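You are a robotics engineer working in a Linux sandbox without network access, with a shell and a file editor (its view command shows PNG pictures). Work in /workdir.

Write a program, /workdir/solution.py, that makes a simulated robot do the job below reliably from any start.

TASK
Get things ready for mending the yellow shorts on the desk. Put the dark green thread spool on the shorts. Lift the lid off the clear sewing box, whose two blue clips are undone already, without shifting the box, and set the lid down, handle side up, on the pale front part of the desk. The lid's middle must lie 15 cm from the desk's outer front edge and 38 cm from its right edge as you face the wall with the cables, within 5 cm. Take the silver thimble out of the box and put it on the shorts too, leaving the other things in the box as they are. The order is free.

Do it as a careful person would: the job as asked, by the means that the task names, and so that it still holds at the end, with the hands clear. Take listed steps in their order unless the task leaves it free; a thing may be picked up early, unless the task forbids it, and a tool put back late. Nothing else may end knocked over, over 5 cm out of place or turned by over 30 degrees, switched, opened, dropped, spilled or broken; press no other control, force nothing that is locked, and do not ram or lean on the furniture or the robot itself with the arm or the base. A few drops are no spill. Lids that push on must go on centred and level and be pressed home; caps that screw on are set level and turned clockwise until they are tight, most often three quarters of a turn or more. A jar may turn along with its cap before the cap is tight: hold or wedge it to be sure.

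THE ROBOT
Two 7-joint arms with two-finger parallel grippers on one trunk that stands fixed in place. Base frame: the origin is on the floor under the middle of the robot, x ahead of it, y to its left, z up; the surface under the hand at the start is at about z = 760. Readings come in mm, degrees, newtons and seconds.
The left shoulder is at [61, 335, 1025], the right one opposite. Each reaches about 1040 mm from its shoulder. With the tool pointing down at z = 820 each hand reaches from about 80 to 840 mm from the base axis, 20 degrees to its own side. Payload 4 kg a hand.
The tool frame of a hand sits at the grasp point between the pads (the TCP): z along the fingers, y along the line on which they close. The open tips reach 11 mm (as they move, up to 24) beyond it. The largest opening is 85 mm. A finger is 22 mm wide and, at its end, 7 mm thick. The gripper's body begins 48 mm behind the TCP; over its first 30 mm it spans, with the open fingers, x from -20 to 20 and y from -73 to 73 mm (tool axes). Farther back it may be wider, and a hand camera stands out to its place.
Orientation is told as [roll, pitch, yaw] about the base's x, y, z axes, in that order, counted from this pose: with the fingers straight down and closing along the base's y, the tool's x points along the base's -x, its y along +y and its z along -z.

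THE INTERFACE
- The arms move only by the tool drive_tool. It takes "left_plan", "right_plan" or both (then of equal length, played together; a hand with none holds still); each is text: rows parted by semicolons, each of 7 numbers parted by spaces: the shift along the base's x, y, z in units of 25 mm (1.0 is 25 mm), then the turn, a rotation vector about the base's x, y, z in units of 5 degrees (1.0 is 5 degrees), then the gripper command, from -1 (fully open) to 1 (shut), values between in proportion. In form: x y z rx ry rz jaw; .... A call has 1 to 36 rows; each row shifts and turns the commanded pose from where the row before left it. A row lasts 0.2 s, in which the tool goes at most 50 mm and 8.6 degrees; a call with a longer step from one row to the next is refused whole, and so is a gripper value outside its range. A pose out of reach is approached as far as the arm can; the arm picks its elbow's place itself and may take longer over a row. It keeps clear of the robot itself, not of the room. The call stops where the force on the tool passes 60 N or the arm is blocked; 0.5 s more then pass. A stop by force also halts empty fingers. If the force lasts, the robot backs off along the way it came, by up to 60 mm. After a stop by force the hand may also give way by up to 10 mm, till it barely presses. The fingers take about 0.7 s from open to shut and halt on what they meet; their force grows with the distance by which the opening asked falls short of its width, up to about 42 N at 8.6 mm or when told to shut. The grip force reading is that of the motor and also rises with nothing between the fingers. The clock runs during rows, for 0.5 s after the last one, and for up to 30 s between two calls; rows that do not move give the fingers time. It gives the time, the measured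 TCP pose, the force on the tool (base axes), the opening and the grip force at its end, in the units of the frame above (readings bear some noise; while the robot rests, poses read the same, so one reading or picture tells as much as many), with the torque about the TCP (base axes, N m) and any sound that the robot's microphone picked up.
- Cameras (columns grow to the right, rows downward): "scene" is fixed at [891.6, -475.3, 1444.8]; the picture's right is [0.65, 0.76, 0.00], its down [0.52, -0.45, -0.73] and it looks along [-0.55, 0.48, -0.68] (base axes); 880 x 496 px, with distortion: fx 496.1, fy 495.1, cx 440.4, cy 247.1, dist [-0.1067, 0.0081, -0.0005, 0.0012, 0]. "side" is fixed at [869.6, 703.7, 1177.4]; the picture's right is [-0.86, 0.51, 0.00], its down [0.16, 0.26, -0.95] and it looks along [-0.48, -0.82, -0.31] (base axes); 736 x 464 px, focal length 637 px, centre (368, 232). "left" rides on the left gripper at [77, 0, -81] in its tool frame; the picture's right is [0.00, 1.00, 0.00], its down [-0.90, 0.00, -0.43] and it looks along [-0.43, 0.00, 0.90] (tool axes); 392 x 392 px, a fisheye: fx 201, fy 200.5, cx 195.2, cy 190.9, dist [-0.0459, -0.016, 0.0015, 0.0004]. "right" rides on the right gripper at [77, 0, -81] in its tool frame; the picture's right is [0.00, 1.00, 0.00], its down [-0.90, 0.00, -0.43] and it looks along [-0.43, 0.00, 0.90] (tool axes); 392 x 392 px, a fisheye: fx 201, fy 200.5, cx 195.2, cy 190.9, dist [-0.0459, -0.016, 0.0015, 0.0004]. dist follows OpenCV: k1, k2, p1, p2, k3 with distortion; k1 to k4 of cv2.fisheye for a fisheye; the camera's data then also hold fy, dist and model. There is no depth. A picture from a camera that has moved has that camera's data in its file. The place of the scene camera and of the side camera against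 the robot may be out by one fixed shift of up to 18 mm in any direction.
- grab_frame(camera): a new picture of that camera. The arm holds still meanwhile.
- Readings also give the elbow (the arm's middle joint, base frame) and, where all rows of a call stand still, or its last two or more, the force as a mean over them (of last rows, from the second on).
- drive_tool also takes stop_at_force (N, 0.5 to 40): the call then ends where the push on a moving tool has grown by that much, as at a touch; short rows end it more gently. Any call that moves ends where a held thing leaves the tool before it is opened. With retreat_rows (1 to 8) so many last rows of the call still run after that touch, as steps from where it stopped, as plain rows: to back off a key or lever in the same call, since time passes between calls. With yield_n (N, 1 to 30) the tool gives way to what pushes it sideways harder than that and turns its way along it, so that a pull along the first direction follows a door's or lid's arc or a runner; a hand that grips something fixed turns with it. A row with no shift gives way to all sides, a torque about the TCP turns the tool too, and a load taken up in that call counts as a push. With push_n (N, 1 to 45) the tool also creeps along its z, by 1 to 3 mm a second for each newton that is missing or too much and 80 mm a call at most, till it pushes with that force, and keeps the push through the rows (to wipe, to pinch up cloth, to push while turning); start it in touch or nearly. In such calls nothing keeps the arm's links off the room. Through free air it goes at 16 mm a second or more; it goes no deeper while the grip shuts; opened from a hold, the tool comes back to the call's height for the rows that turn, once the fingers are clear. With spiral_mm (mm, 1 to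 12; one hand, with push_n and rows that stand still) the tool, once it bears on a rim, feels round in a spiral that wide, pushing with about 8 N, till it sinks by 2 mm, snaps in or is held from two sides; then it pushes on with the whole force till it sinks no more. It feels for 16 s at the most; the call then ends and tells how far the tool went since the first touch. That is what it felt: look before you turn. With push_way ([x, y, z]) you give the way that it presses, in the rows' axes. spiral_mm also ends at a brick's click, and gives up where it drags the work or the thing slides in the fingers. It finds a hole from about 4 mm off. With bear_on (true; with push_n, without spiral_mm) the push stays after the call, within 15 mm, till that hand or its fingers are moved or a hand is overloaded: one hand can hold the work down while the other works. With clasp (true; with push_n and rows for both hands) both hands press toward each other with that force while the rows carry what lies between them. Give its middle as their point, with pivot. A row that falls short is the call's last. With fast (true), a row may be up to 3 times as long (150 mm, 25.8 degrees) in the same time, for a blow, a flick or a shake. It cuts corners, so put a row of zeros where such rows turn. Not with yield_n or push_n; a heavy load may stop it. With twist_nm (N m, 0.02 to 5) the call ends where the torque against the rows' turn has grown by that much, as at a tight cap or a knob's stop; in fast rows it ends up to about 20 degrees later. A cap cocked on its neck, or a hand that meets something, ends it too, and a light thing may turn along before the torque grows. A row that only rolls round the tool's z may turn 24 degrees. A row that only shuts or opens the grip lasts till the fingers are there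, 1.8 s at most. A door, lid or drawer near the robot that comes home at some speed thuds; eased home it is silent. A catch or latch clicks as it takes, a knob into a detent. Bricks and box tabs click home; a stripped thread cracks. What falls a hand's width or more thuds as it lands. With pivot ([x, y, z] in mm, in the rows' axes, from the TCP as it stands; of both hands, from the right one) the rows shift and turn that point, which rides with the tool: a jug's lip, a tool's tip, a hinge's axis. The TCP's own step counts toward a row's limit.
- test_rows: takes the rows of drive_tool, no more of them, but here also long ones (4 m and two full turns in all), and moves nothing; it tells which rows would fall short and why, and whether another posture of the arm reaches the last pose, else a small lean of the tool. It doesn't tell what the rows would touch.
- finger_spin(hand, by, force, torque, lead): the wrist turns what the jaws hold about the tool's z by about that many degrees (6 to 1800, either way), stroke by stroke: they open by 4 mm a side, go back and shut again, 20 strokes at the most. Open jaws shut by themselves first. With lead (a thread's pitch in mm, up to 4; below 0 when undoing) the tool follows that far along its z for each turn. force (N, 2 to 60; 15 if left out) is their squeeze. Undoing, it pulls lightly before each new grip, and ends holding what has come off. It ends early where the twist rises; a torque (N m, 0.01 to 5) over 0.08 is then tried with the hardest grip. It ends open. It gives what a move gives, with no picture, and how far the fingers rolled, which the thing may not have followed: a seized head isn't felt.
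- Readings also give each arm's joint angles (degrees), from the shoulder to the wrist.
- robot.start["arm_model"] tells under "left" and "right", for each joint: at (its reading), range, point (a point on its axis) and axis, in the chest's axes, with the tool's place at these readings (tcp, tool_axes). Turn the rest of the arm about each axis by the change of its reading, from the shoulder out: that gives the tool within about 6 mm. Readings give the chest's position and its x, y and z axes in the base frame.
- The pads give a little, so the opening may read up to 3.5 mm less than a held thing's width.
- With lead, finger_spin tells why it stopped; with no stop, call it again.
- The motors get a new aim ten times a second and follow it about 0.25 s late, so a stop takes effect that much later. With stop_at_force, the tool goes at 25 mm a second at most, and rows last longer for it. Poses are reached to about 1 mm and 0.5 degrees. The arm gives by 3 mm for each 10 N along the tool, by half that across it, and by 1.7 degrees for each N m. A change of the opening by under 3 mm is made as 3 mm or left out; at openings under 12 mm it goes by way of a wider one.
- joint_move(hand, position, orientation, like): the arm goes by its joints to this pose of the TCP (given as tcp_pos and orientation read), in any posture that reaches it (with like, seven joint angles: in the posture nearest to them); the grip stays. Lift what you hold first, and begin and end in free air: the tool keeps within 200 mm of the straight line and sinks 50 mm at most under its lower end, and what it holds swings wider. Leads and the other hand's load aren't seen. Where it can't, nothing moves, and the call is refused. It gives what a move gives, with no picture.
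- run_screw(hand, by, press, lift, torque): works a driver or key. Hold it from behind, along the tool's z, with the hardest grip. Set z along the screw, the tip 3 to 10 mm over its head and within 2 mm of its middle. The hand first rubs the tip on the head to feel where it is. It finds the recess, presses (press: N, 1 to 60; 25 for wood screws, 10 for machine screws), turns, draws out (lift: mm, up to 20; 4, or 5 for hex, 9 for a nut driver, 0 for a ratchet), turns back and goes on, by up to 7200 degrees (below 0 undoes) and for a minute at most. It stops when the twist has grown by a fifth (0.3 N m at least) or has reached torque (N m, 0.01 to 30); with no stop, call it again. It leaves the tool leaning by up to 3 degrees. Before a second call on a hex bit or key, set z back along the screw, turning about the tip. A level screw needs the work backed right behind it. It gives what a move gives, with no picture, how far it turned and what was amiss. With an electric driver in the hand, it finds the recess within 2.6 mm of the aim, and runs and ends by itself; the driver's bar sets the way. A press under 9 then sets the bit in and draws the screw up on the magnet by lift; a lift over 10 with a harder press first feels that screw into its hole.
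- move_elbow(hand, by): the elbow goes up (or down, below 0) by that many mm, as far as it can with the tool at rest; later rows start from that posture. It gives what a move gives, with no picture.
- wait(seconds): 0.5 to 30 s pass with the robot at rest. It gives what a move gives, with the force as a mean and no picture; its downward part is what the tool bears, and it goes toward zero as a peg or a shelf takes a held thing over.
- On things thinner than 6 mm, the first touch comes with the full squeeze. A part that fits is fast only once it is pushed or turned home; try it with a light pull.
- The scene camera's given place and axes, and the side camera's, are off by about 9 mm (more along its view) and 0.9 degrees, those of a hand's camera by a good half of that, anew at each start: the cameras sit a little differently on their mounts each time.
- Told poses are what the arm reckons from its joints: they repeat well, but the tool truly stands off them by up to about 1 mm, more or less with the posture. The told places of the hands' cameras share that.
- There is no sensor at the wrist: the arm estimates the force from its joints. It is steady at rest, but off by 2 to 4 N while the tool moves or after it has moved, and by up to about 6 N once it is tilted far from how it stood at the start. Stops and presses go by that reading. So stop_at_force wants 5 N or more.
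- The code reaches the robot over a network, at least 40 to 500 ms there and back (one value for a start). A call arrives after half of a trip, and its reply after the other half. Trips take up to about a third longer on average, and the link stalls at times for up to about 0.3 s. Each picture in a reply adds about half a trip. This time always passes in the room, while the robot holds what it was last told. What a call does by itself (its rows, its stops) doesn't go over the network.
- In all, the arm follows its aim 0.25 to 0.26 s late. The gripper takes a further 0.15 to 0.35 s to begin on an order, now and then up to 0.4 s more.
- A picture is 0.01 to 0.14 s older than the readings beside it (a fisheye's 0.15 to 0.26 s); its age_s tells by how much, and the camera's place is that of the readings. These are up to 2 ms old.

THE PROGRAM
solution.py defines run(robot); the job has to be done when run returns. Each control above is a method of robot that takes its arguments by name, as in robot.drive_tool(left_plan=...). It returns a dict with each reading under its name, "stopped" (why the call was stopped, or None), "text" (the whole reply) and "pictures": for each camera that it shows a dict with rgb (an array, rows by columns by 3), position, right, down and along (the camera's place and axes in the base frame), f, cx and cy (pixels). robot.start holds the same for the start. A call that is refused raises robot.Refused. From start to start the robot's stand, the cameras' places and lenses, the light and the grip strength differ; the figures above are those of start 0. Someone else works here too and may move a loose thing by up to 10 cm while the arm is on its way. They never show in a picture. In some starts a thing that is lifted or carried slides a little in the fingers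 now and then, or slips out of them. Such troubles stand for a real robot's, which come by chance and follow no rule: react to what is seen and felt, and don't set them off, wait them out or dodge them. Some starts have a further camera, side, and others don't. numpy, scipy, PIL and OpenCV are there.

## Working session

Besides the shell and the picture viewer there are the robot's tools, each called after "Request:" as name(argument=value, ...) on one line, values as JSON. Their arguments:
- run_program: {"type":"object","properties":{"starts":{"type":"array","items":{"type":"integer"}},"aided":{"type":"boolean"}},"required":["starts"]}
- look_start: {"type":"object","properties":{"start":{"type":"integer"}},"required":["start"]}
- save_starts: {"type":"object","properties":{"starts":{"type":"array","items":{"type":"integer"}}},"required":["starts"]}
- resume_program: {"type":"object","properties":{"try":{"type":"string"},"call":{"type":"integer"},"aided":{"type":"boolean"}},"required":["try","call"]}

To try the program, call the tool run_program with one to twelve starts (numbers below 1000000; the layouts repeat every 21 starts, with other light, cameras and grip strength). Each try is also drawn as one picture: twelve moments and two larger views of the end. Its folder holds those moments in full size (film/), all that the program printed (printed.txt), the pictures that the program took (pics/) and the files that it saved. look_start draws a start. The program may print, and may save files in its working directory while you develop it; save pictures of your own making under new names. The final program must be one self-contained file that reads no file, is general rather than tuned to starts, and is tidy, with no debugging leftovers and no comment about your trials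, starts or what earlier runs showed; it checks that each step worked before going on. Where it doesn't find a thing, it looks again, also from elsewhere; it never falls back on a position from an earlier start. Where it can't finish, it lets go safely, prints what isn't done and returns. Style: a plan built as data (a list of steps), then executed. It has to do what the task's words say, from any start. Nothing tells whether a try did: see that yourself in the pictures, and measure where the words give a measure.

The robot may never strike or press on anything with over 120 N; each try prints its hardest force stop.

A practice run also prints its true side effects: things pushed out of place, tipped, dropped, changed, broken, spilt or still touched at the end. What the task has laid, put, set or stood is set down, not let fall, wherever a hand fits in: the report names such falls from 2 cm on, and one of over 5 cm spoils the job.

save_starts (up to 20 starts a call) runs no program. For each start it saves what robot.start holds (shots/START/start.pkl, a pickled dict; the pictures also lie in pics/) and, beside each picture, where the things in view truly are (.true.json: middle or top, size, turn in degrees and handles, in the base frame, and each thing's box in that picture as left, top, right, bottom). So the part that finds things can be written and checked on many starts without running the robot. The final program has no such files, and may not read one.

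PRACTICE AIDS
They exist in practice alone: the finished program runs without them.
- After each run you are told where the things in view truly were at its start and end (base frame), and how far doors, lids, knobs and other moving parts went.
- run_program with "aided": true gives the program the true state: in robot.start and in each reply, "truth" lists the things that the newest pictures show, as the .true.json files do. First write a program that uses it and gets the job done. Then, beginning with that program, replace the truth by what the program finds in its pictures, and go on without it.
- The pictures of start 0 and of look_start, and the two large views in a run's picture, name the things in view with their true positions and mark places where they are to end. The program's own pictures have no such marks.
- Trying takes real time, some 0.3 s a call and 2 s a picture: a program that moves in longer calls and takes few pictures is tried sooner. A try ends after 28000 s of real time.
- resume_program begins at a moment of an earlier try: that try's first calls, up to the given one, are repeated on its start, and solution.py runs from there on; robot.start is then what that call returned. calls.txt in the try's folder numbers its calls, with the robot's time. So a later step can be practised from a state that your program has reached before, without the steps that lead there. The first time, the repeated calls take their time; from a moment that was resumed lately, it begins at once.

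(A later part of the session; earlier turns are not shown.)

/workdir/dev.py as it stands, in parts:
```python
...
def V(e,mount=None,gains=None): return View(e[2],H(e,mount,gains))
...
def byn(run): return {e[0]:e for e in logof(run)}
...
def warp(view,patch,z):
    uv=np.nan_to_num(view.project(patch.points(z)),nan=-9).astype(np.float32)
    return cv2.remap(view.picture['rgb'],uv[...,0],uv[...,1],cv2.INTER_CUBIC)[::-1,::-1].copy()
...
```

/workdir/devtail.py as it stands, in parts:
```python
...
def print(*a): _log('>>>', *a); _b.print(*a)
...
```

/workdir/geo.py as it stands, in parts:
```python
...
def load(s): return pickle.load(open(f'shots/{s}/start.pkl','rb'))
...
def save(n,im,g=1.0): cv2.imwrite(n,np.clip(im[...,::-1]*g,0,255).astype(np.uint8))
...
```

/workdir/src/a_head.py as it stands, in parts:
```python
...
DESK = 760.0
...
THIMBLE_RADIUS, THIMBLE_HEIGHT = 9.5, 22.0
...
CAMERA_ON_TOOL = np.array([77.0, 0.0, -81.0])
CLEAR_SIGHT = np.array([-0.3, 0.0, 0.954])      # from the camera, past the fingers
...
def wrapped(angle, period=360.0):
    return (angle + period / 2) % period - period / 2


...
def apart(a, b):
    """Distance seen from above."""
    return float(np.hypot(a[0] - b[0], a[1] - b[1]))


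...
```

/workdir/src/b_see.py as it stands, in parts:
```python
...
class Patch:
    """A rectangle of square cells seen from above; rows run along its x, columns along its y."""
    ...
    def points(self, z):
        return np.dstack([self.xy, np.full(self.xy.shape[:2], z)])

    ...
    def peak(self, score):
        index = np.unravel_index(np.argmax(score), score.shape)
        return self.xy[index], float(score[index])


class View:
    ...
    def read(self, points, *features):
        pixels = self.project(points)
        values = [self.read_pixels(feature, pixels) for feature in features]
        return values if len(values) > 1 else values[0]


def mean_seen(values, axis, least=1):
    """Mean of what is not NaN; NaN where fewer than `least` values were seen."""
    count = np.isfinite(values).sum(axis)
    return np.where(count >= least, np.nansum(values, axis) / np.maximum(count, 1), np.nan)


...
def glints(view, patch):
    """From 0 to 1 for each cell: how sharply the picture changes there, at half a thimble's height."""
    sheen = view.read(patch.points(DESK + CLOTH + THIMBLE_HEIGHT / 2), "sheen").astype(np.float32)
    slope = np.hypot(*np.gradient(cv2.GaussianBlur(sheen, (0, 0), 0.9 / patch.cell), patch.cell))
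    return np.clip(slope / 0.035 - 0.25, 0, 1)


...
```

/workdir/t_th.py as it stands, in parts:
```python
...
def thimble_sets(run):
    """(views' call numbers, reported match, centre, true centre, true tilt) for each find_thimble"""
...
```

```bash
cd /workdir; cat src/d_job.py
```

```text
# ---------------------------------------------------------------------------------------- looking about

LOOKOUTS = [(620, 0), (400, 200), (400, -200), (800, -200), (750, 300)]
HANDLE_ON_DESK = DESK + LID_FACE + HANDLE_OVER_FACE
HANDLE_ON_BOX = HANDLE_ON_DESK + LID_SEAT


class Job:
    """The two hands and all that has been found out so far."""

    def __init__(self, robot):
        self.left, self.right = self.hands = Hand(robot, "left"), Hand(robot, "right")
        self.left.partner, self.right.partner = self.right, self.left
        by_name = {hand.side: hand for hand in self.hands}
        self.first_views = [View(picture, by_name.get(name)) for name, picture in robot.start["pictures"].items()]
        self.desk = self.shorts = self.spool = self.box = self.lid = self.thimble = self.clutter = None
        self.laid = set()       # things that were set down by hand; one that fell into place is taken up again

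    def look_at(self, point, distance, turn=0.0, hand=None):
        """A view of the point from that distance, the hand being turned so far from its easiest yaw."""
        options = []
        for one, lean, roll in itertools.product([hand] if hand else self.hands, range(-20, 56, 5), range(-35, 36, 5)):
            angles = (one.easy_yaw(point) + turn, lean, roll)
            pose = Pose(point[:3] - attitude(*angles) @ (CAMERA_ON_TOOL + distance * CLEAR_SIGHT), angles)
            pose = pose.at_least(TRAVEL_HEIGHT)
            options.append((one.strain(pose) + np.hypot(lean, roll) / 2 + 6 * one.parked, one, pose))
        cost, hand, pose = min(options, key=lambda option: option[0])
        if np.isinf(cost):
            return None
        hand.travel(pose)
        return hand.look()

    def look_round(self, point, distance, turns=(-85, 0, 85), hand=None):
        """Views of the point from several sides."""
        views = [view for view in (self.look_at(point, distance, turn, hand) for turn in turns) if view]
        if len(views) < 2:
            raise Trouble("that place cannot be seen from two sides")
        return views

    def search(self, thing, finder, near, distance):
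        """Looks where the thing should be, from side after side, and then all over the desk."""
        tries = [(near, distance, turn) for turn in (0, -60, 60) if near is not None]
        tries += [(at_height(point, DESK), 400, 0) for point in LOOKOUTS]
        for point, distance, turn in tries:
            view = self.look_at(point, distance, turn)
            found = finder(view, point) if view else None
            if found is not None:
                return found
        raise Trouble(f"the {thing} cannot be found")

    def at_first_sight(self, finder):
        return next((found for found in map(finder, self.first_views) if found is not None), None)

    def take(self, hand, grip):
        hand.take(grip)
        self.laid.discard(grip.thing)


def see_shorts(job):
    hint = job.shorts or job.at_first_sight(find_shorts)
    near = hint.middle if hint else None
    for _ in range(3):
        job.shorts = job.search("shorts", lambda view, _: find_shorts(view), near, 350)
        if near is not None and apart(job.shorts.middle, near) < 70:
            return
        near = job.shorts.middle


def see_spool(job):
    hint = job.spool or job.at_first_sight(lambda view: find_spool(view, LOOKOUTS[0], 550))
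    job.spool = job.search("spool", lambda view, near: find_spool(view, near, 350), hint and hint.centre, 300)


def spot_lid(job, heights):
    hint = job.lid
    if hint is None:
        hint = job.at_first_sight(lambda view: find_handle(view, LOOKOUTS[0], 500, heights))
    job.lid = job.search("lid", lambda view, near: find_handle(view, near, 300, heights), hint, 260)


def see_lid(job):
    """Finds the handle's pose; the lid may be on the box, on the desk, or leaning between them."""
    spot_lid(job, np.linspace(HANDLE_ON_DESK, HANDLE_ON_BOX, 5))
    views = job.look_round(job.lid, 200)
    fit = fit_outlines(views, [(HANDLE, job.lid)], ANY_WAY, slacks=(22, 12, 8, 5, 4))
    z = min((HANDLE_ON_DESK, HANDLE_ON_BOX), key=lambda z: abs(z - fit.poses[0][2]))
    level = fit_outlines(views, [(HANDLE, (*fit.poses[0][:2], z, fit.poses[0][3], 0, 0))])
    if level.matched.mean() > fit.matched.mean() - 0.1:
        fit = level
    if fit.matched.min() < 0.7:
        raise Trouble("the lid's handle cannot be made out")
    job.lid = fit.poses[0]
    if job.lid[2] == HANDLE_ON_BOX:
        job.box[:2] = job.lid[:2]
        job.box[3] += wrapped(job.lid[3] - job.box[3], 180)
        see_box(job, views)
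        job.lid[3] += wrapped(job.box[3] - job.lid[3], 180)


def see_box(job, views):
    """Fits the rim anew; if the box is not where it was, that is tried from places round about."""
    shifts = sorted(itertools.product(range(-100, 101, 25), repeat=2), key=lambda shift: np.hypot(*shift))
    for shift in shifts:
        fit = fit_outlines(views, [(RIM, job.box + (*shift, 0, 0, 0, 0))])
        if fit.matched.mean() > 0.5:
            job.box = fit.poses[0]
            return
    raise Trouble("the box's rim cannot be made out")


def thimble_in_box(job):
    views = job.look_round(at_height(job.box, DESK + BOX_FLOOR), 245)
    see_box(job, views)
    patch = Patch(job.box, BOX_INSIDE + 20, 1.0, job.box[3])
    on_floor = (np.abs(seen_from_box(patch.points(DESK), job.box)[..., :2]) < BOX_INSIDE - 6).all(-1)
    return *find_thimble(views, patch, on_floor), views


def thimble_near(job, point, reach):
    views = job.look_round(at_height(point, DESK), 245)
    return *find_thimble(views, Patch(point, (reach, reach), 1.0)), views


def see_thimble(job):
    """Looks where the thimble was last, in the box, and then all round the way between them."""
    last = job.thimble
    looks = [lambda: thimble_in_box(job)]
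    if last is not None:
        looks.insert(int(is_in_box(last, job.box)), lambda: thimble_near(job, last, 90))
        looks += [lambda shift=shift: thimble_near(job, last + (*shift, 0), 110)
                  for shift in ((90, 0), (0, -150), (0, 150), (-130, 0), (220, 0))]
    for look in looks:
        match, centre, views = look()
        if match > 0.55:
            job.thimble = at_height(centre, floor_at(job, at_height(centre, DESK)))
            job.clutter = find_clutter(views, job.thimble)
            return
    raise Trouble("the thimble cannot be found")


def floor_at(job, point):
    if is_in_box(point, job.box):
        return DESK + BOX_FLOOR
    return DESK + CLOTH + LOFT if job.shorts and lies_on(job.shorts, point, 0) else DESK


# ---------------------------------------------------------------------------------------- choosing grasps

Choice = namedtuple("Choice", "hand pose grip cost")


def pose_round(centre, floor, angles, grip):
    """The pose that has the centre between the finger tips, as deep as the floor allows."""
    axes = attitude(*angles)
    corner = 11 * abs(axes[2, 0]) + (grip.wide / 2 + 7) * abs(axes[2, 1])
    depth = min((centre[2] - floor - 2.5 - corner) / -axes[2, 2], 6.0)
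    return Pose(centre - axes[:, 2] * (tip_reach(grip.width) - depth), angles)


def room_for(job, pose, parts, clutter=None):
    """The least gap between the hand and the box, the things round the thimble, or low things on the desk."""
    points = np.vstack(parts) @ pose.axes.T + pose.position
    gaps = [(parts[-1] @ pose.axes[2]).min() + pose.position[2] - DESK - 20]
    if job.box is not None:
        gaps.append(gap_to_box(points, job.box, is_in_box(pose.position, job.box)))
    if clutter:
        gaps.append(clutter.patch.sample(clutter.gap, points[points[:, 2] < DESK + 30], 99).min(initial=99))
    return min(gaps)


def choose(job, choices, clutter=None):
    """The choice that is easiest for the arm and leaves the hand the most room."""
    best, least = None, np.inf
    for choice in choices:
        cost = choice.cost + choice.hand.strain(choice.pose)
        if cost < least:
            room = room_for(job, choice.pose, hand_parts(choice.grip.wide), clutter)
            cost += 8 * max(0, 9 - room)
            if room > 1.5 and cost < least:
                best, least = choice, cost
    if best is None:
        raise Trouble("no hand can get there")
    return best


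def spool_grasps(job):
    centre, heading = job.spool
    floor = floor_at(job, centre)
    for hand, (grip, across, extra), flip, skew, lean in itertools.product(
            job.hands, ((SPOOL_BY_ENDS, 0, 0), (SPOOL_BY_SIDES, 90, 8)), (0, 180), (0, -10, 10), range(0, 56, 5)):
        pose = pose_round(at_height(centre, floor + SPOOL_RADIUS), floor, (heading + across + flip + skew, lean, 0), grip)
        yield Choice(hand, pose, grip, extra + abs(skew) * 1.5 + lean / 3)


def thimble_grasps(job):
    centre = job.thimble + THIMBLE_HEIGHT / 2 * UP
    for hand, (grip, extra), turn, lean, roll in itertools.product(
            job.hands, ((THIMBLE_WIDELY, 0), (THIMBLE_NARROWLY, 10)), range(-108, 109, 6), range(0, 46, 5), (0, -6, 6)):
        pose = pose_round(centre, job.thimble[2], (hand.easy_yaw(centre) + turn, lean, roll), grip)
        yield Choice(hand, pose, grip, extra + abs(roll) + lean / 3)


def put_on_shorts(job, hand, foot, middle, spot):
    """Sets the held thing down with its foot on the spot, as upright as it was taken."""
    grip, held = hand.grip, hand.pose
    offset = held.axes.T @ (middle - held.position)
    leans = range(0, 56, 5) if grip is SPOOL_BY_ENDS else [held.angles[1]]
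    choices = []
    for turn, lean in itertools.product(range(-90, 91, 10), leans):
        angles = (hand.easy_yaw(spot) + turn, lean, held.angles[2])
        pose = Pose(spot + middle - foot - attitude(*angles) @ offset, angles)
        choices.append(Choice(hand, pose, grip, lean / 3 + abs(wrapped(angles[0] - held.angles[0])) / 6))
    pose = choose(job, choices).pose

    level = max(held.position[2], pose.position[2]) + 36
    way = [held.at_least(level).toward(pose.at_least(level), share) for share in np.linspace(0, 1, 30)]
    if job.box is not None and min(room_for(job, point, hand_parts(grip.width)) for point in way) < 15:
        level = TRAVEL_HEIGHT - 8
    hand.set_down(pose, level, margin=25)
    job.laid.add(grip.thing)


# ---------------------------------------------------------------------------------------- the steps

def hands_are_clear(job):
    return all(hand.parked for hand in job.hands)


def park_hands(job):
    for hand in sorted(job.hands, key=lambda hand: -hand.sign * hand.pose.position[1]):
        hand.park()


def cameras_are_calibrated(job):
    return all(hand.mount.any() for hand in job.hands)


def calibrate_cameras(job):
    """Finds how each hand's camera sits on its mount and how it tints, from views of the closed box."""
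    spot_lid(job, [HANDLE_ON_BOX])
    for hand in job.hands:
        if not hand.mount.any():
            aside = turned(hand.easy_yaw(job.lid)) @ (0, 110, 0)
            views = job.look_round(job.lid, 220, (-85, 85), hand)
            views += filter(None, (job.look_at(job.lid[:3] + shift, 200, 0, hand) for shift in (aside, -aside)))
            handle = fit_outlines(views, [(HANDLE, job.lid)], mount=hand.mount, slacks=(22, 12, 8))
            rim = np.r_[at_height(handle.poses[0], DESK + RIM_HEIGHT), handle.poses[0][3:]]
            fit = fit_outlines(views, [(HANDLE, handle.poses[0]), (RIM, rim)], mount=handle.mount)
            if fit.matched[0].mean() < 0.6 or fit.matched[1].mean() < 0.4:
                raise Trouble("the views of the box do not agree")
            job.lid, job.box = fit.poses
            hand.gains, hand.mount = white_balance(views, job.box), fit.mount


def desk_is_measured(job):
    return job.desk is not None


def measure_desk(job):
    """Takes views of the desk's front right part till two of them agree on its corner."""
    found = []
    for point, turn in (((420, -370), 80), ((450, -330), 0), ((400, -300), -80), ((350, -250), 40), ((500, -450), -40)):
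        view = job.look_at(at_height(point, DESK), 430, turn, job.right)
        desk = view and find_desk(view)
        if desk:
            for other in found:
                if apart(desk.corner, other.corner) < 15:
                    job.desk = Desk((desk.corner + other.corner) / 2, (desk.heading + other.heading) / 2)
                    return
            found.append(desk)
    raise Trouble("the desk's edges cannot be made out")


def spool_is_on_shorts(job):
    see_shorts(job)
    see_spool(job)
    return "spool" in job.laid and lies_on(job.shorts, job.spool.centre, 25)


def move_spool(job):
    grasp = choose(job, spool_grasps(job))
    hand = grasp.hand
    hand.travel(grasp.pose.at_least(TRAVEL_HEIGHT), grasp.grip.wide)
    for height in (45, 0):
        before, seen = job.spool, find_spool(hand.look(), job.spool.centre, 160)
        job.spool = seen or before
        if not seen or apart(seen.centre, before.centre) > 15 or abs(wrapped(seen.heading - before.heading, 180)) > 15:
            raise Trouble("the spool is no longer where it was")
        grasp = choose(job, (choice for choice in spool_grasps(job) if choice.hand is hand and choice.grip is grasp.grip
                             and abs(wrapped(choice.pose.angles[0] - grasp.pose.angles[0])) < 30))
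        hand.move(grasp.pose.raised(max(height, 30)), step=20)
    if hand.feel_down(grasp.pose) and hand.pose.position[2] > grasp.pose.position[2] + 5:
        raise Trouble("the fingers came down on something")
    foot = at_height(job.spool.centre, floor_at(job, job.spool.centre))
    spot = free_spot(job.shorts, 36, job.shorts.middle - (0, 45, 0), job.thimble)
    job.take(hand, grasp.grip)
    try:
        put_on_shorts(job, hand, foot, foot + SPOOL_RADIUS * UP, spot)
    finally:
        job.spool = job.spool._replace(centre=at_height(hand.pose.position, DESK))


def place_for_lid(job):
    """The place asked for or, within the tolerance, the nearest one to it that is clear of the box."""
    axes = turned(job.desk.heading)
    goal = at_height(job.desk.corner, DESK) + axes @ (LID_FROM_FRONT, LID_FROM_RIGHT, 0)
    away = at_height(goal - job.box[:3], 0) / apart(goal, job.box)
    for shift in np.linspace(0, 0.6 * LID_TOLERANCE, 7):
        if gap_to_box(rim_line(LID_HALF) @ axes.T + goal + shift * away, job.box, inside=False) > 12:
            break
    return goal + shift * away


def lid_is_in_place(job):
    see_lid(job)
    return ("lid" in job.laid and abs(job.lid[2] - HANDLE_ON_DESK) < 8
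            and apart(job.lid, place_for_lid(job)) < 0.4 * LID_TOLERANCE)


def handle_pose(lid, flip):
    """The pose with the finger tips on the lid's face, on either side of the middle of the handle."""
    position = placed(np.array([0, HANDLE_REACH, tip_reach(LID_BY_HANDLE.wide) - HANDLE_OVER_FACE]), lid)
    spin = Rotation.from_euler("ZYX", lid[3:], degrees=True) * Rotation.from_euler("z", flip, degrees=True)
    return Pose(position, spin.as_euler("ZYX", degrees=True))


def move_lid(job):
    goal = np.r_[at_height(place_for_lid(job), HANDLE_ON_DESK), job.desk.heading, 0, 0]
    goal[3] += 180 * round((job.lid[3] - goal[3]) / 180)
    cost, hand, flip = min(((hand.strain(handle_pose(job.lid, flip)) + hand.strain(handle_pose(goal, flip)), hand, flip)
                            for hand in job.hands for flip in (0, 180)), key=lambda option: option[0])
    if np.isinf(cost):
        raise Trouble("no hand can carry the lid from there")

    hand.travel(handle_pose(job.lid, flip).raised(50), LID_BY_HANDLE.wide)
    fit = fit_outlines([hand.look()], [(HANDLE, job.lid)], SHIFTED, slacks=(8, 5, 4))
    if fit.matched.min() < 0.35 or apart(fit.poses[0], job.lid) > 6:
        raise Trouble("the lid is no longer where it was")
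    job.lid = fit.poses[0]
    grasp = handle_pose(job.lid, flip)
    hand.move(grasp.raised(14), step=15)
    if not hand.feel_down(grasp.raised(-6), step=2) or hand.pose.position[2] > grasp.position[2] + 5:
        raise Trouble("the finger tips did not meet the lid where they should")
    hand.move(hand.pose.raised(1.2))
    job.take(hand, LID_BY_HANDLE)

    try:
        end, sag = handle_pose(goal, flip), HANDLE_REACH + 5      # the handle may swing up between the fingers
        hand.move(hand.pose.raised(20), step=5)
        hand.set_down(end, end.position[2] + BOX_HEIGHT + sag + 5, margin=sag)
        job.laid.add("lid")
    finally:
        job.lid[:3] = at_height(hand.pose.position - turned(job.lid[3]) @ (0, HANDLE_REACH, 0), HANDLE_ON_DESK)


def thimble_is_on_shorts(job):
    see_shorts(job)
    see_thimble(job)
    return "thimble" in job.laid and lies_on(job.shorts, job.thimble, 15)


def move_thimble(job):
    hand, pose, grip, _ = choose(job, thimble_grasps(job), job.clutter)
    spot = free_spot(job.shorts, 22, job.shorts.middle + (0, 40, 0), job.spool and job.spool.centre)
    hand.travel(pose.at_least(TRAVEL_HEIGHT), grip.wide)
    hand.move(pose.raised(40), step=15)
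    if not mean_seen(glints(hand.look(), Patch(job.thimble, (8, 8), 1.0)).ravel(), 0, least=60) > 0.25:
        raise Trouble("the thimble is no longer where it was")
    if hand.feel_down(pose) and hand.pose.position[2] > pose.position[2] + 5:
        raise Trouble("the fingers came down on something")
    job.take(hand, grip)
    try:
        put_on_shorts(job, hand, job.thimble, job.thimble + THIMBLE_HEIGHT / 2 * UP, spot)
    finally:
        job.thimble = at_height(hand.pose.position, DESK)


# ---------------------------------------------------------------------------------------- the plan

Step = namedtuple("Step", "aim holds work needs", defaults=[()])
TRIES = 5

HANDS = Step("the hands are clear", hands_are_clear, park_hands)
CAMERAS = Step("the hands' cameras are calibrated", cameras_are_calibrated, calibrate_cameras)
EDGES = Step("the desk's edges are measured", desk_is_measured, measure_desk)
SPOOL = Step("the green spool lies on the shorts", spool_is_on_shorts, move_spool)
LID = Step("the lid lies at its place on the desk", lid_is_in_place, move_lid, needs=(CAMERAS, EDGES))
THIMBLE = Step("the thimble is on the shorts", thimble_is_on_shorts, move_thimble, needs=(LID,))

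PLAN = [
    HANDS, CAMERAS, EDGES,
    SPOOL, LID, THIMBLE,
    SPOOL, LID, THIMBLE,        # once more, as each part still has to hold at the end
    HANDS,
]


def carry_out(job, step):
    """Checks and works in turn till the step's aim is seen to hold."""
    for tries_left in range(TRIES, -1, -1):
        try:
            for hand in job.hands:
                hand.let_go()
            if step.holds(job):
                return True
            if tries_left:
                step.work(job)
        except Trouble as trouble:
            print(f"While seeing to it that {step.aim}: {trouble}.")
    return False


def run(robot):
    job, done = Job(robot), {}
    for step in PLAN:
        done[step] = all(done[need] for need in step.needs) and carry_out(job, step)
    for step, holds in done.items():
        print(f"{'Done' if holds else 'NOT done'}: {step.aim}.")
```

```bash
cd /workdir; ./build.sh; cat dev.py t_th.py devtail.py faulttail.py faults.py lg.py; ls runs
```

```text
1105 solution.py
import sys,time,pickle,glob,re
from geo import load,truth,save
exec(''.join(open(f).read() for f in sorted(glob.glob('src/*.py'))))
np.set_printoptions(suppress=True,linewidth=200,precision=1)
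class H:
    def __init__(s,e,mount=None,gains=None):
        s.mount=(e[7] if len(e)>7 else np.zeros(6)) if mount is None else mount; s.width=e[6]; s.gains=(e[8] if len(e)>8 else np.ones(3)) if gains is None else gains
        s.pose=namedtuple('P','position axes')(e[4],e[5])
def V(e,mount=None,gains=None): return View(e[2],H(e,mount,gains))
def th(e,name):
    for t in e[3] or []:
        if t['name']==name and not (name=='thread spool' and t['size'][0]<22): return t
RUNS=['007_start1']+[f'008_start{s}' for s in (2,4,5,6,7,8,9)]
def logof(run): return pickle.load(open(f'runs/{run}/log.pkl','rb'))
def byn(run): return {e[0]:e for e in logof(run)}
def looks_before(run,word):
    """call numbers of the looks that are directly followed by a log line with this word"""
    out=[]; last=None
    for l in open(f'runs/{run}/log.txt'):
        m=re.match(r'\s*(\d+) look',l)
        if m: last=int(m.group(1))
        elif word in l and last is not None and last not in out: out.append(last)
    return out
def warp(view,patch,z):
    uv=np.nan_to_num(view.project(patch.points(z)),nan=-9).astype(np.float32)
    return cv2.remap(view.picture['rgb'],uv[...,0],uv[...,1],cv2.INTER_CUBIC)[::-1,::-1].copy()
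def sheet(run,ns,name='v/m.png',cols=4,gain=1.5,scale=1.0):
    P=byn(run); ims=[]
    for n in ns:
        im=np.clip(P[n][2]['rgb']*gain,0,255).astype(np.uint8); cv2.putText(im,str(n),(3,18),0,.6,(255,255,0),2); ims.append(im)
    while len(ims)%cols: ims.append(ims[0]*0)
    a=np.vstack([np.hstack(ims[i:i+cols]) for i in range(0,len(ims),cols)])
    save(name,cv2.resize(a,None,fx=scale,fy=scale,interpolation=cv2.INTER_AREA))
from dev import *
import warnings; warnings.simplefilter('ignore')
def thimble_sets(run):
    """(views' call numbers, reported match, centre, true centre, true tilt) for each find_thimble"""
    looks=[]; out=[]; T=None; tilt=0
    for l in open(f'runs/{run}/log.txt'):
        m=re.search(r'thimble (\[[^\]]*\]) y-?\d+ t(\d+)',l)
        if m: T=np.array(eval(m[1]),float); tilt=int(m[2])
        m=re.match(r'\s*(\d+) look',l)
        if m: looks.append(int(m[1]))
        m=re.search(r'find_thimble -> \(([\d.-]+), \(\[([^\]]*)\]',l)
        if m: out.append((looks[-3:],float(m[1]),np.array(eval(m[2])),T,tilt))
    return out
if __name__=='__main__':
    rows=[]
    for run,k in (('013_start26',6),('013_start29',1),('013_start30',6),('013_start31',6)):
        P=byn(run); S=thimble_sets(run); ns,m,c,T,tilt=S[k]; print(run,ns,m,c,T,tilt)
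        p=Patch(T,(70,70),0.6)
        ims=[np.clip(warp(V(P[n]),p,DESK+11)*1.5,0,255).astype(np.uint8) for n in ns]
        e=np.sort([glints(V(P[n]),p) for n in ns],axis=0)
        ims.append(np.repeat((np.nan_to_num(e[0])*255).astype(np.uint8)[::-1,::-1,None],3,2))
        rows.append(np.hstack(ims))
    save('v/m.png',np.vstack(rows))


# ======== development logging (not part of the final program) ========
import pickle as _pickle, time as _time, builtins as _b
np.set_printoptions(suppress=True, precision=1, linewidth=250)
_FH = open('log.txt', 'w'); _PICS = []; _STATE = {}
def _log(*a): _b.print(*a, file=_FH, flush=True)
def print(*a): _log('>>>', *a); _b.print(*a)
def _short(v):
    if isinstance(v, Fit): return 'Fit(%s mount=%s matched=%s)' % (v.poses.round(1).tolist(), None if v.mount is None else v.mount.round(2).tolist(), (v.matched * 100).astype(int).tolist())
    if isinstance(v, Shorts): return 'Shorts(%s)' % v.middle
    if isinstance(v, Choice): return 'Choice(%s %s %s %s)' % (v.hand.side, v.pose.position, np.array(v.pose.angles, float), v.grip.wide)
    if isinstance(v, Clutter): return 'Clutter'
    return repr(v).replace('array', '').replace('np.float64', '')[:200]
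def _wrap(name):
    f = globals()[name]
    def g(*a, **k):
        t = _time.process_time(); r = f(*a, **k); _log('      %s -> %s  (%.1fs)' % (name, _short(r), _time.process_time() - t)); return r
    globals()[name] = g
for _n in 'find_desk find_shorts find_spool find_handle white_balance fit_outlines find_thimble free_spot choose'.split(): _wrap(_n)
def _truth(r):
    out = []
    for t in r.get('truth') or []:
        n = t['name']
        if n in ('sewing box', 'sewing box lid', 'thimble', 'pair of shorts', 'sewing box handle') or (n == 'thread spool' and t['size'][0] > 22):
            s = '%s %s' % (n.split()[-1], [round(x) for x in t['centre']]) + (' now%s' % t['now'] if 'now' in t else '') + (' y%d t%d' % (t['yaw'], t['tilt']) if 'tilt' in t else '')
            if _STATE.get(n) != s: out.append(s)
            _STATE[n] = s
    return '; '.join(out)
class _Proxy:
    def __init__(s, robot): s.r = robot; s.start = robot.start; s.Refused = robot.Refused; s.n = 0
    def __getattr__(s, name):
        def call(**k):
            s.n += 1
            try: r = getattr(s.r, name)(**k)
            except s.Refused as e: _log('%3d %s REFUSED %s' % (s.n, name, str(e)[:300])); raise
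            if name == 'grab_frame':
                h = {x.side: x for x in _STATE['job'].hands}.get(k['camera'])
                _PICS.append((s.n, k['camera'], r['pictures'][k['camera']], r.get('truth'), h and h.pose.position, h and h.pose.axes, h and h.width, h and h.mount.copy(), h and h.gains.copy()))
                _log('%3d look %s   %s' % (s.n, k['camera'], _truth(r)))
            else:
                side = k.get('hand') or ('left' if 'left_plan' in k else 'right')
                extra = [x + ':' + str(r[x]) for x in r if ('sound' in x or 'heard' in x) and r[x]]
                _log('%3d %s %s t%.0f %s %s w%.1f g%.0f F%s J%s %s %s %s' % (s.n, name[:5] + ('!' if 'stop_at_force' in k else ''), side[0], r['time'], np.array(r[side + '_tcp_pos']), np.array(r[side + '_orientation'][::-1]).round().astype(int), r[side + '_width'], r[side + '_grasp_force'], np.array(r[side + '_wrist_force']), np.round(r[side + '_joint angles']).astype(int), (r['stopped'] or '')[:110], ' '.join(extra), _truth(r)))
            return r
        return call
_Job = Job
def Job(robot):
    _STATE['job'] = _Job(robot); return _STATE['job']
_carry = carry_out
def carry_out(job, step):
    _log('=====', step.aim); return _carry(job, step)
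_run = run
def run(robot):
    _log('start', _truth(robot.start), [np.round(robot.start[s + '_joint angles']).astype(int) for s in ('left', 'right')])
    try: _run(_Proxy(robot))
    except Exception:
        import traceback; _log(traceback.format_exc()); raise
    finally: _pickle.dump(_PICS, open('log.pkl', 'wb'))


# ======== development fault injection (not part of the final program) ========
_drive0 = Hand._drive
_FAULT = {}
def _drive(self, rows, **options):
    if 'rng' not in _FAULT:
        _FAULT['rng'] = rng = np.random.default_rng(int(abs(sum(self.robot.start['left_tcp_pos']) * 1000)) + _SEED)
        for thing in _THINGS: _FAULT[thing] = rng.uniform(*_THINGS[thing])
        _log('FAULTS after mm', {k: round(v) for k, v in _FAULT.items() if k != 'rng'})
    thing = self.grip and self.grip.thing
    if thing in _FAULT and len(rows) > 1:
        for k, row in enumerate(rows):
            _FAULT[thing] -= 25 * np.linalg.norm(row[:3])
            if _FAULT[thing] < 0: break
        if _FAULT[thing] < 0:
            del _FAULT[thing]
            shut, wide = 1 - 2 * self.opening / FULL_OPENING, 1 - 2 * min(85, self.width + 9) / FULL_OPENING
            part = (list(rows) + [[0] * 6] * 4)[:k + 4]
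            plan = "; ".join(" ".join(f"{v:.4f}" for v in (*row, wide if i >= k - 1 else shut)) for i, row in enumerate(part))
            _log('FAULT: dropping the', thing)
            self._note(self._call("drive_tool", **{self.side + "_plan": plan}))
            _drive0(self, [[0] * 6])
            return True
    return _drive0(self, rows, **options)
Hand._drive = _drive
_SEED = 0
_THINGS = {'spool': (15, 200), 'lid': (15, 400), 'thimble': (15, 330)}
import sys,re
# lg.py run word [occurrence] : compact log of one step
run,word=sys.argv[1:3]; occ=int(sys.argv[3]) if len(sys.argv)>3 else 1
c=0; on=False
for l in open(f'runs/{run}/log.txt'):
    if l.startswith('====='):
        on=False
        if word in l: c+=1; on=c==occ
    if on:
        l=re.sub(r' J\[[^]]*\]','',l.rstrip()); l=re.sub(r'stopped in row (\d+) \([a-z ]*\): the force on the tool changed.{0,90}?(lies|li|l|now|w l)\b',r'TOUCH\1',l)
        l=re.sub(r'\s+',' ',l).replace('[ ','[').replace(' mount=None','').replace('fit_outlines -> ','')
        l=re.sub(r' \(\d+\.\ds\)','',l)
        if re.match(r' ?\d+ look \w+ ?$',l): continue
        print(l[:230])
003_start0
004_start0
005_start0
006_start0
007_start1
008_start2
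008_start3
008_start4
008_start5
008_start6
008_start7
008_start8
008_start9
009_start1
009_start3
010_start10
010_start11
010_start12
010_start13
010_start14
010_start15
010_start16
010_start17
010_start18
010_start19
010_start20
010_start21
011_start22
011_start23
011_start24
011_start25
012_start1001
012_start20002
012_start300003
012_start4004
012_start50005
012_start600006
012_start7007
012_start80008
013_start26
013_start27
013_start28
013_start29
013_start30
013_start31
```

```bash
cd /workdir; cat > t_th2.py <<'EOF'
from t_th import *
import os
from multiprocessing import Pool
def aim(views):
    # point nearest to all clear-sight rays at desk height
    pts=[]
    for e in views:
        pos,ax=e[4],e[5]
        c=pos+ax@CAMERA_ON_TOOL; d=ax@CLEAR_SIGHT
        pts.append(c+d*(DESK-c[2])/d[2])
    return np.mean(pts,0)
def one(run):
    P=byn(run); out=[]
    for ns,m,c,T,tilt in thimble_sets(run):
        es=[P[n] for n in ns]
        a=aim(es)
        p=Patch(a,(120,120),1.0)
        vs=[V(e) for e in es]
        G=np.array([glints(v,p) for v in vs]).astype(np.float16)
        cols=np.array([np.dstack(v.read(p.points(DESK+14),'green','blue','grey')) for v in vs]).astype(np.float16)
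        tr={}
        for e in es:
            for t in e[3] or []:
                if t['name']=='thread spool' and t['size'][0]>22: tr['spool']=t['centre']
                if t['name']=='sewing box': tr['box']=t['centre']
        out.append(dict(run=run,ns=ns,m=m,c=c,T=T,tilt=tilt,a=a,G=G,cols=cols,tr=tr))
    return out
if __name__=='__main__':
    runs=[r for r in sorted(os.listdir('runs')) if r[:3] in('011','012','013')]
    with Pool(4) as p: R=sum(p.map(one,runs),[])
    pickle.dump(R,open('thsets.pkl','wb')); print(len(R))
EOF
nproc; time python3 t_th2.py
```

```text
2
175
real	0m11.210s
user	0m11.190s
sys	0m1.987s
```

```bash
cd /workdir; cat > t_th3.py <<'EOF'
from dev import *
import warnings; warnings.simplefilter('ignore')
R=pickle.load(open('thsets.pkl','rb'))
offsets = np.arange(-20, 20.1, 1.0)
radius = np.hypot(*np.meshgrid(offsets, offsets))
disc, ring = (mask / mask.sum() for mask in (radius < THIMBLE_RADIUS, (radius > 14) & (radius < 20)))
def base(r,p):
    edges=np.sort(r['G'].astype(np.float32),axis=0)
    shared=np.nan_to_num(mean_seen(edges[:-1],0,least=len(edges)-1)).astype(np.float32)
    return edges,shared
def s0(r,p):
    edges,shared=base(r,p)
    return cv2.filter2D(shared,-1,disc)-2*cv2.filter2D(np.nan_to_num(edges[0]),-1,ring)
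def mk(close,op,w=2,useopen=False):
    def f(r,p):
        edges,shared=base(r,p)
        e0=np.nan_to_num(edges[0])
        cl=lambda a: cv2.morphologyEx(a,cv2.MORPH_CLOSE,p.disc(close)) if close else a
        o=cv2.morphologyEx(cl(e0),cv2.MORPH_OPEN,p.disc(op))
        s=cv2.morphologyEx(cl(shared),cv2.MORPH_OPEN,p.disc(op)) if useopen else shared
        return cv2.filter2D(s,-1,disc)-w*cv2.filter2D(o,-1,ring)
    return f
def evaluate(f,show=False):
    pos=[];neg=[]
    for r in R:
        p=Patch(r['a'],(120,120),1.0)
        s=f(r,p); d=np.linalg.norm(p.xy-r['T'][:2],axis=-1)
        inner=(np.abs(p.xy-r['a'][:2])<100).all(-1)
        if (inner&(d<3)).any(): pos.append((s[d<8].max(),r['run'],r['ns'][0],r['tilt']))
        xy,m=p.peak(np.where(inner&(d>25),s,-1))
        sp=r['tr'].get('spool'); bx=r['tr'].get('box')
        where='spool' if sp is not None and apart(xy,sp)<45 else ('box%s'%(xy-np.array(bx[:2])).round() if bx is not None else str(xy.round()))
        neg.append((m,r['run'],r['ns'][0],where))
    pos.sort(); neg.sort(reverse=True)
    ns=[n for n in neg if n[3]!='spool']
    print('pos',len(pos),np.round([100*x[0] for x in pos[:14]]),'med %.2f'%pos[len(pos)//2][0],'\n  neg',np.round([100*x[0] for x in neg[:6]]),'not spool',np.round([100*x[0] for x in ns[:10]]))
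    if show:
        for x in pos[:12]: print('   P',x)
        for x in ns[:12]: print('   N',x)
if __name__=='__main__':
    evaluate(s0,True)
    for a in ((0,3),(0,4),(2,4),(2,5),(2,6)):
        for w in (2,3):
            for uo in (False,True):
                print(a,w,uo); evaluate(mk(*a,w,uo))
EOF
time python3 t_th3.py
```

```text
pos 95 [39. 52. 52. 53. 54. 54. 54. 56. 57. 58. 58. 58. 58. 58.] med 0.67 
  neg [55. 54. 54. 54. 54. 54.] not spool [54. 54. 54. 53. 53. 53. 53. 53. 52. 52.]
   P (np.float32(0.39291263), '013_start30', 476, 94)
   P (np.float32(0.5192782), '013_start30', 346, 94)
   P (np.float32(0.52001625), '013_start30', 208, 94)
   P (np.float32(0.52569294), '013_start31', 163, 94)
   P (np.float32(0.537346), '013_start31', 139, 94)
   P (np.float32(0.5388276), '013_start30', 450, 94)
   P (np.float32(0.5407583), '013_start31', 183, 94)
   P (np.float32(0.5572499), '013_start30', 588, 94)
   P (np.float32(0.57324964), '013_start30', 254, 94)
   P (np.float32(0.5750985), '013_start30', 496, 94)
   P (np.float32(0.57521605), '013_start31', 207, 94)
   P (np.float32(0.57641125), '013_start30', 404, 94)
   N (0.5424261689186096, '013_start26', 202, 'box[176. -31.]')
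   N (0.542169451713562, '013_start26', 246, 'box[176. -31.]')
   N (0.5352799892425537, '013_start30', 372, 'box[175. -33.]')
   N (0.5315536260604858, '013_start30', 326, 'box[174. -31.]')
   N (0.5296411514282227, '013_start26', 262, 'box[176. -31.]')
   N (0.5295690298080444, '013_start31', 283, 'box[174. -29.]')
   N (0.526142418384552, '013_start27', 171, 'box[179. -29.]')
   N (0.5258405208587646, '013_start30', 614, 'box[175. -34.]')
   N (0.5243490934371948, '013_start26', 170, 'box[176. -28.]')
   N (0.5228274464607239, '013_start31', 223, 'box[174. -31.]')
   N (0.5224431157112122, '013_start31', 231, 'box[174. -29.]')
   N (0.5218307971954346, '013_start29', 323, 'box[174. -38.]')
(0, 3) 2 False
pos 95 [58. 61. 63. 64. 64. 65. 65. 65. 66. 66. 67. 67. 69. 72.] med 0.85 
  neg [82. 81. 81. 81. 81. 81.] not spool [82. 81. 81. 81. 81. 81. 80. 80. 80. 80.]
(0, 3) 2 True
pos 95 [32. 34. 34. 34. 35. 35. 36. 37. 37. 37. 37. 38. 39. 51.] med 0.72 
  neg [69. 68. 68. 68. 66. 65.] not spool [69. 68. 68. 68. 66. 65. 64. 63. 62. 62.]
(0, 3) 3 False
pos 95 [57. 61. 63. 63. 64. 64. 65. 65. 65. 65. 65. 66. 67. 67.] med 0.85 
  neg [82. 80. 79. 79. 79. 79.] not spool [82. 80. 79. 79. 79. 79. 79. 79. 78. 78.]
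(0, 3) 3 True
pos 95 [32. 33. 34. 34. 35. 35. 36. 36. 37. 37. 37. 38. 39. 49.] med 0.70 
  neg [65. 64. 64. 63. 61. 60.] not spool [65. 64. 64. 63. 61. 60. 60. 60. 59. 59.]
(0, 4) 2 False
pos 95 [60. 61. 64. 64. 64. 65. 65. 66. 66. 66. 67. 67. 69. 78.] med 0.88 
  neg [89. 89. 88. 88. 87. 87.] not spool [89. 89. 88. 88. 87. 87. 86. 86. 86. 86.]
(0, 4) 2 True
pos 95 [24. 24. 25. 25. 26. 26. 27. 27. 27. 28. 29. 31. 31. 43.] med 0.70 
  neg [69. 68. 67. 67. 67. 66.] not spool [69. 68. 67. 67. 67. 66. 65. 63. 63. 63.]
(0, 4) 3 False
pos 95 [60. 61. 64. 64. 64. 65. 65. 66. 66. 66. 67. 67. 69. 73.] med 0.87 
  neg [88. 88. 87. 86. 85. 85.] not spool [88. 88. 87. 86. 85. 85. 85. 84. 84. 84.]
(0, 4) 3 True
pos 95 [24. 24. 24. 25. 26. 26. 27. 27. 27. 28. 29. 31. 31. 43.] med 0.69 
  neg [65. 65. 64. 64. 64. 61.] not spool [65. 65. 64. 64. 64. 61. 61. 61. 59. 58.]
(2, 4) 2 False
pos 95 [29. 53. 54. 54. 54. 55. 56. 56. 57. 57. 58. 58. 59. 59.] med 0.76 
  neg [64. 62. 62. 61. 60. 58.] not spool [64. 58. 58. 58. 56. 56. 56. 56. 55. 55.]
(2, 4) 2 True
pos 95 [36. 55. 56. 56. 56. 58. 58. 58. 59. 59. 59. 60. 60. 60.] med 0.81 
  neg [68. 65. 65. 65. 63. 61.] not spool [65. 61. 59. 58. 58. 57. 57. 57. 57. 57.]
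(2, 4) 3 False
pos 95 [-1. 32. 33. 34. 35. 37. 39. 41. 42. 46. 46. 46. 47. 47.] med 0.69 
  neg [56. 56. 56. 56. 56. 55.] not spool [56. 56. 56. 56. 56. 55. 55. 55. 55. 55.]
(2, 4) 3 True
pos 95 [ 7. 34. 35. 35. 38. 39. 40. 43. 44. 47. 48. 49. 50. 50.] med 0.73 
  neg [58. 56. 55. 55. 54. 53.] not spool [56. 55. 51. 50. 49. 49. 48. 48. 48. 48.]
(2, 5) 2 False
pos 95 [35. 55. 56. 58. 58. 58. 59. 59. 59. 59. 60. 60. 61. 61.] med 0.79 
  neg [68. 67. 66. 66. 66. 65.] not spool [66. 65. 65. 63. 63. 63. 63. 62. 62. 62.]
(2, 5) 2 True
pos 95 [42. 50. 50. 51. 51. 52. 52. 53. 54. 54. 55. 55. 57. 57.] med 0.78 
  neg [67. 66. 63. 62. 62. 62.] not spool [62. 62. 62. 62. 61. 61. 61. 61. 60. 60.]
(2, 5) 3 False
pos 95 [ 8. 38. 40. 40. 41. 43. 46. 47. 48. 50. 53. 54. 55. 55.] med 0.73 
  neg [63. 63. 63. 62. 61. 61.] not spool [63. 62. 61. 59. 59. 58. 58. 58. 58. 58.]
(2, 5) 3 True
pos 95 [15. 40. 41. 41. 42. 44. 47. 47. 48. 48. 50. 50. 50. 50.] med 0.75 
  neg [58. 58. 56. 55. 54. 54.] not spool [55. 54. 53. 53. 52. 52. 52. 52. 51. 51.]
(2, 6) 2 False
pos 95 [41. 57. 58. 59. 59. 60. 60. 60. 60. 60. 61. 61. 62. 62.] med 0.82 
  neg [72. 71. 71. 71. 71. 71.] not spool [71. 71. 71. 70. 70. 69. 69. 69. 69. 68.]
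(2, 6) 2 True
pos 95 [33. 33. 34. 34. 35. 37. 37. 38. 40. 40. 41. 42. 43. 47.] med 0.78 
  neg [68. 67. 67. 66. 66. 65.] not spool [68. 67. 66. 66. 65. 65. 65. 64. 64. 64.]
(2, 6) 3 False
pos 95 [17. 41. 43. 46. 48. 48. 49. 50. 50. 54. 56. 56. 57. 57.] med 0.76 
  neg [71. 70. 70. 70. 69. 69.] not spool [71. 70. 70. 68. 68. 67. 67. 67. 66. 66.]
(2, 6) 3 True
pos 95 [24. 32. 33. 33. 34. 34. 36. 36. 37. 39. 40. 40. 41. 42.] med 0.71 
  neg [58. 58. 56. 56. 56. 55.] not spool [56. 56. 55. 55. 54. 54. 54. 54. 53. 53.]
real	1m9.500s
user	1m4.907s
sys	0m1.062s
```

```bash
cd /workdir; cat > t_th4.py <<'EOF'
from t_th3 import *
rows=[]
def row(r,c):
    P=byn(r['run']); p=Patch(c,(35,35),0.5)
    ims=[np.clip(warp(V(P[n]),p,DESK+12)*1.5,0,255).astype(np.uint8) for n in r['ns']]
    e=np.sort([glints(V(P[n]),p) for n in r['ns']],axis=0)
    ims.append(np.repeat((np.nan_to_num(e[0])*255).astype(np.uint8)[::-1,::-1,None],3,2))
    return np.hstack(ims)
def get(run,n): return next(r for r in R if r['run']==run and r['ns'][0]==n)
L=[row(get(*k),get(*k)['T']) for k in (('013_start30',476),('013_start30',346),('013_start31',163),('013_start30',588))]
r=[r for r in R if r['run']=='012_start1001']; L+=[row(r[0],r[0]['T']),row(r[1],r[1]['T'])]
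N=[]
for k in (('013_start26',202),('013_start30',372),('013_start29',323)):
    r=get(*k); N.append(row(r,np.array(r['tr']['box'][:2])+(175,-32)))
# other negatives
c=[]
for r in R:
    p=Patch(r['a'],(120,120),1.0); s=s0(r,p); d=np.linalg.norm(p.xy-r['T'][:2],axis=-1)
    inner=(np.abs(p.xy-r['a'][:2])<100).all(-1)
    if 'box' not in r['tr']: continue
    lab=np.linalg.norm(p.xy-np.array(r['tr']['box'][:2])-(175,-32),axis=-1)
    xy,m=p.peak(np.where(inner&(d>25)&(lab>25),s,-1)); c.append((m,xy,r))
c.sort(key=lambda x:-x[0]); seen=[]
for m,xy,r in c:
    rel=xy-np.array(r['tr']['box'][:2])
    if all(np.linalg.norm(rel-q)>50 for q in seen):
        seen.append(rel); print(round(m,2),rel,r['run'],r['ns'])
        if len(N)<6: N.append(row(r,xy))
save('v/m.png',np.hstack([np.vstack(L),np.vstack(N)]))
EOF
time python3 t_th4.py
```

```text
0.55 [ 218.1 -105.8] 012_start1001 [105, 107, 109]
0.54 [ 227.1 -172.3] 013_start31 [151, 153, 155]
0.5 [ 162.7 -125.2] 013_start31 [163, 165, 167]
0.5 [172.8 -61.4] 013_start31 [259, 261, 263]
0.48 [ 12.3 -64.5] 013_start30 [614, 616, 618]
0.46 [ 69.1 -94.3] 012_start20002 [87, 89, 91]
0.45 [  98.7 -157.9] 013_start29 [223, 225, 227]
0.44 [53.2  2.8] 013_start28 [137, 139, 141]
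0.42 [207.8  41.2] 013_start26 [164, 166, 168]
0.41 [342.5 -19.9] 012_start4004 [153, 155, 157]
0.4 [337.3 -86. ] 012_start4004 [133, 135, 137]
0.38 [-56.3  44.6] 013_start26 [121, 123, 125]
0.34 [61.5 93.1] 013_start29 [144, 146, 148]
0.33 [-42.7 -98.9] 013_start30 [137, 139, 141]
0.21 [ 475. -151.] 013_start30 [574, 576, 578]
real	0m4.631s
user	0m4.131s
sys	0m0.554s
```

View /workdir/v/m.png

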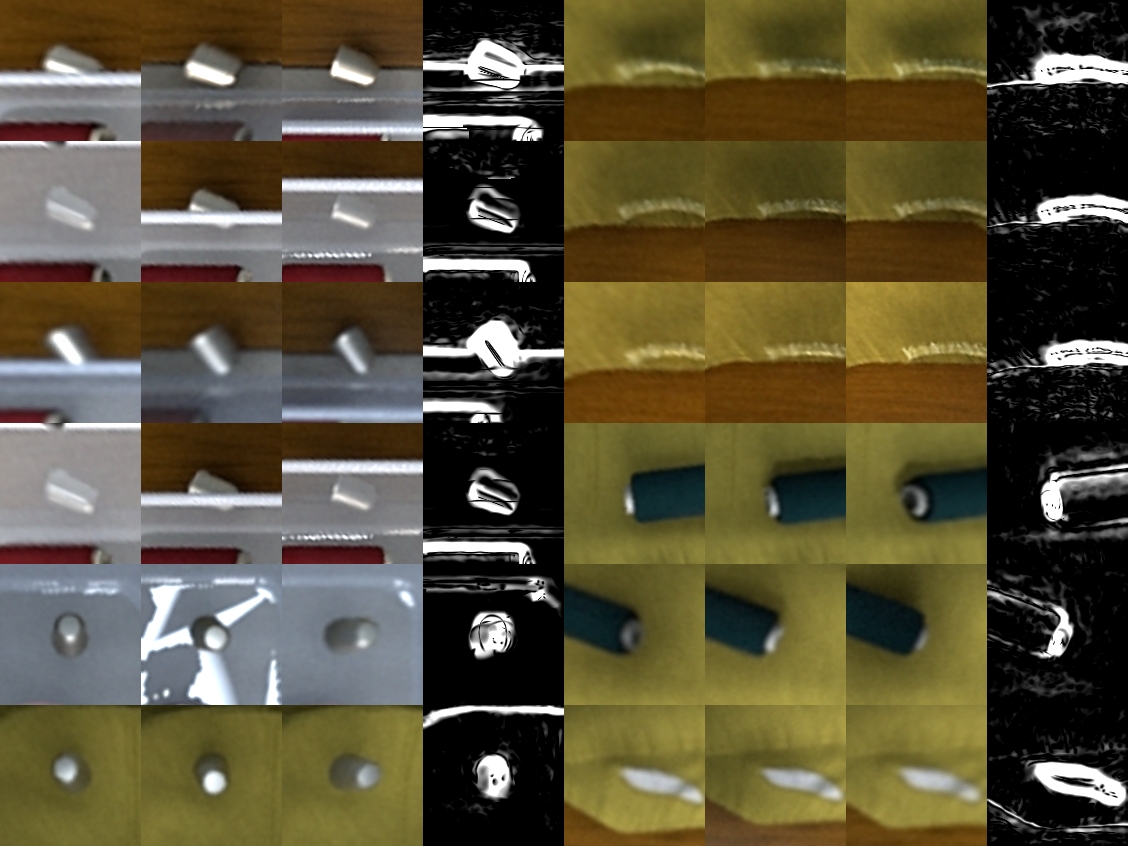

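```bash
cd /workdir; cat > t_th5.py <<'EOF'
from t_th3 import *
X,Y=np.meshgrid(offsets,offsets); ang=np.arctan2(Y,X)
def sectors(img,lo,hi,n,wide=1.0):
    out=[]
    for k in range(n):
        m=((np.abs(wrapped(ang-2*np.pi*k/n,2*np.pi))<=wide*np.pi/n)&(radius>=lo)&(radius<hi)).astype(np.float32)
        out.append(cv2.filter2D(img,-1,m/m.sum()))
    return np.sort(out,axis=0)
def mk2(ilo,ihi,ni,olo,ohi,no,w,n=8):
    def f(r,p):
        edges,shared=base(r,p)
        return sectors(shared,ilo,ihi,n)[:ni].mean(0)-w*sectors(np.nan_to_num(edges[0]),olo,ohi,n)[:no].mean(0)
    return f
if __name__=='__main__':
  for a in ((4,11,3,15,20,5,2),(5,12,3,15,20,5,2),(6,12,3,15,20,5,2),(6,12,4,15,20,5,2),(6,12,3,15,20,6,2),(6,12,3,16,20,6,3),(7,12,4,16,20,6,2),(6,11,4,16,20,6,2),(6,12,2,16,20,6,2),(6,12,4,16,20,7,2)):
    print(a); evaluate(mk2(*a))
EOF
time python3 t_th5.py
```

```text
(4, 11, 3, 15, 20, 5, 2)
pos 95 [42. 45. 46. 46. 47. 47. 47. 47. 48. 48. 50. 51. 51. 59.] med 0.71 
  neg [78. 74. 72. 72. 71. 69.] not spool [78. 74. 72. 72. 71. 69. 65. 65. 64. 63.]
(5, 12, 3, 15, 20, 5, 2)
pos 95 [42. 42. 43. 43. 45. 46. 46. 46. 47. 47. 49. 49. 50. 51.] med 0.64 
  neg [72. 71. 70. 69. 69. 66.] not spool [72. 71. 70. 69. 69. 66. 66. 65. 63. 61.]
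(6, 12, 3, 15, 20, 5, 2)
pos 95 [41. 41. 44. 45. 46. 47. 48. 48. 49. 49. 49. 50. 50. 51.] med 0.61 
  neg [71. 71. 70. 69. 68. 66.] not spool [71. 71. 70. 69. 68. 66. 65. 64. 62. 60.]
(6, 12, 4, 15, 20, 5, 2)
pos 95 [44. 44. 48. 49. 51. 51. 51. 52. 52. 52. 52. 52. 53. 54.] med 0.63 
  neg [72. 72. 71. 71. 69. 67.] not spool [72. 72. 71. 71. 69. 67. 67. 66. 64. 63.]
(6, 12, 3, 15, 20, 6, 2)
pos 95 [41. 41. 43. 43. 45. 46. 46. 47. 47. 47. 48. 48. 48. 49.] med 0.58 
  neg [54. 53. 52. 51. 51. 50.] not spool [54. 53. 52. 51. 51. 50. 49. 47. 46. 46.]
(6, 12, 3, 16, 20, 6, 3)
pos 95 [34. 38. 41. 41. 41. 42. 42. 43. 43. 43. 44. 44. 45. 46.] med 0.55 
  neg [48. 46. 45. 45. 43. 43.] not spool [46. 45. 43. 43. 43. 42. 42. 42. 41. 40.]
(7, 12, 4, 16, 20, 6, 2)
pos 95 [42. 42. 46. 48. 48. 49. 49. 49. 49. 50. 50. 50. 50. 50.] med 0.59 
  neg [56. 54. 54. 54. 54. 53.] not spool [56. 54. 54. 54. 53. 52. 52. 52. 51. 51.]
(6, 11, 4, 16, 20, 6, 2)
pos 95 [49. 49. 50. 50. 52. 52. 54. 54. 56. 56. 57. 57. 57. 57.] med 0.69 
  neg [61. 60. 60. 59. 59. 59.] not spool [61. 60. 59. 59. 59. 58. 58. 58. 58. 58.]
(6, 12, 2, 16, 20, 6, 2)
pos 95 [35. 36. 37. 38. 41. 42. 43. 43. 43. 44. 45. 45. 45. 45.] med 0.58 
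  neg [54. 53. 52. 52. 50. 50.] not spool [54. 53. 52. 52. 50. 49. 47. 47. 46. 46.]
(6, 12, 4, 16, 20, 7, 2)
pos 95 [43. 43. 45. 45. 46. 46. 48. 48. 48. 49. 49. 49. 50. 50.] med 0.58 
  neg [50. 48. 45. 44. 43. 42.] not spool [45. 44. 43. 42. 41. 41. 41. 40. 40. 40.]
real	2m24.715s
user	2m20.833s
sys	0m3.507s
```

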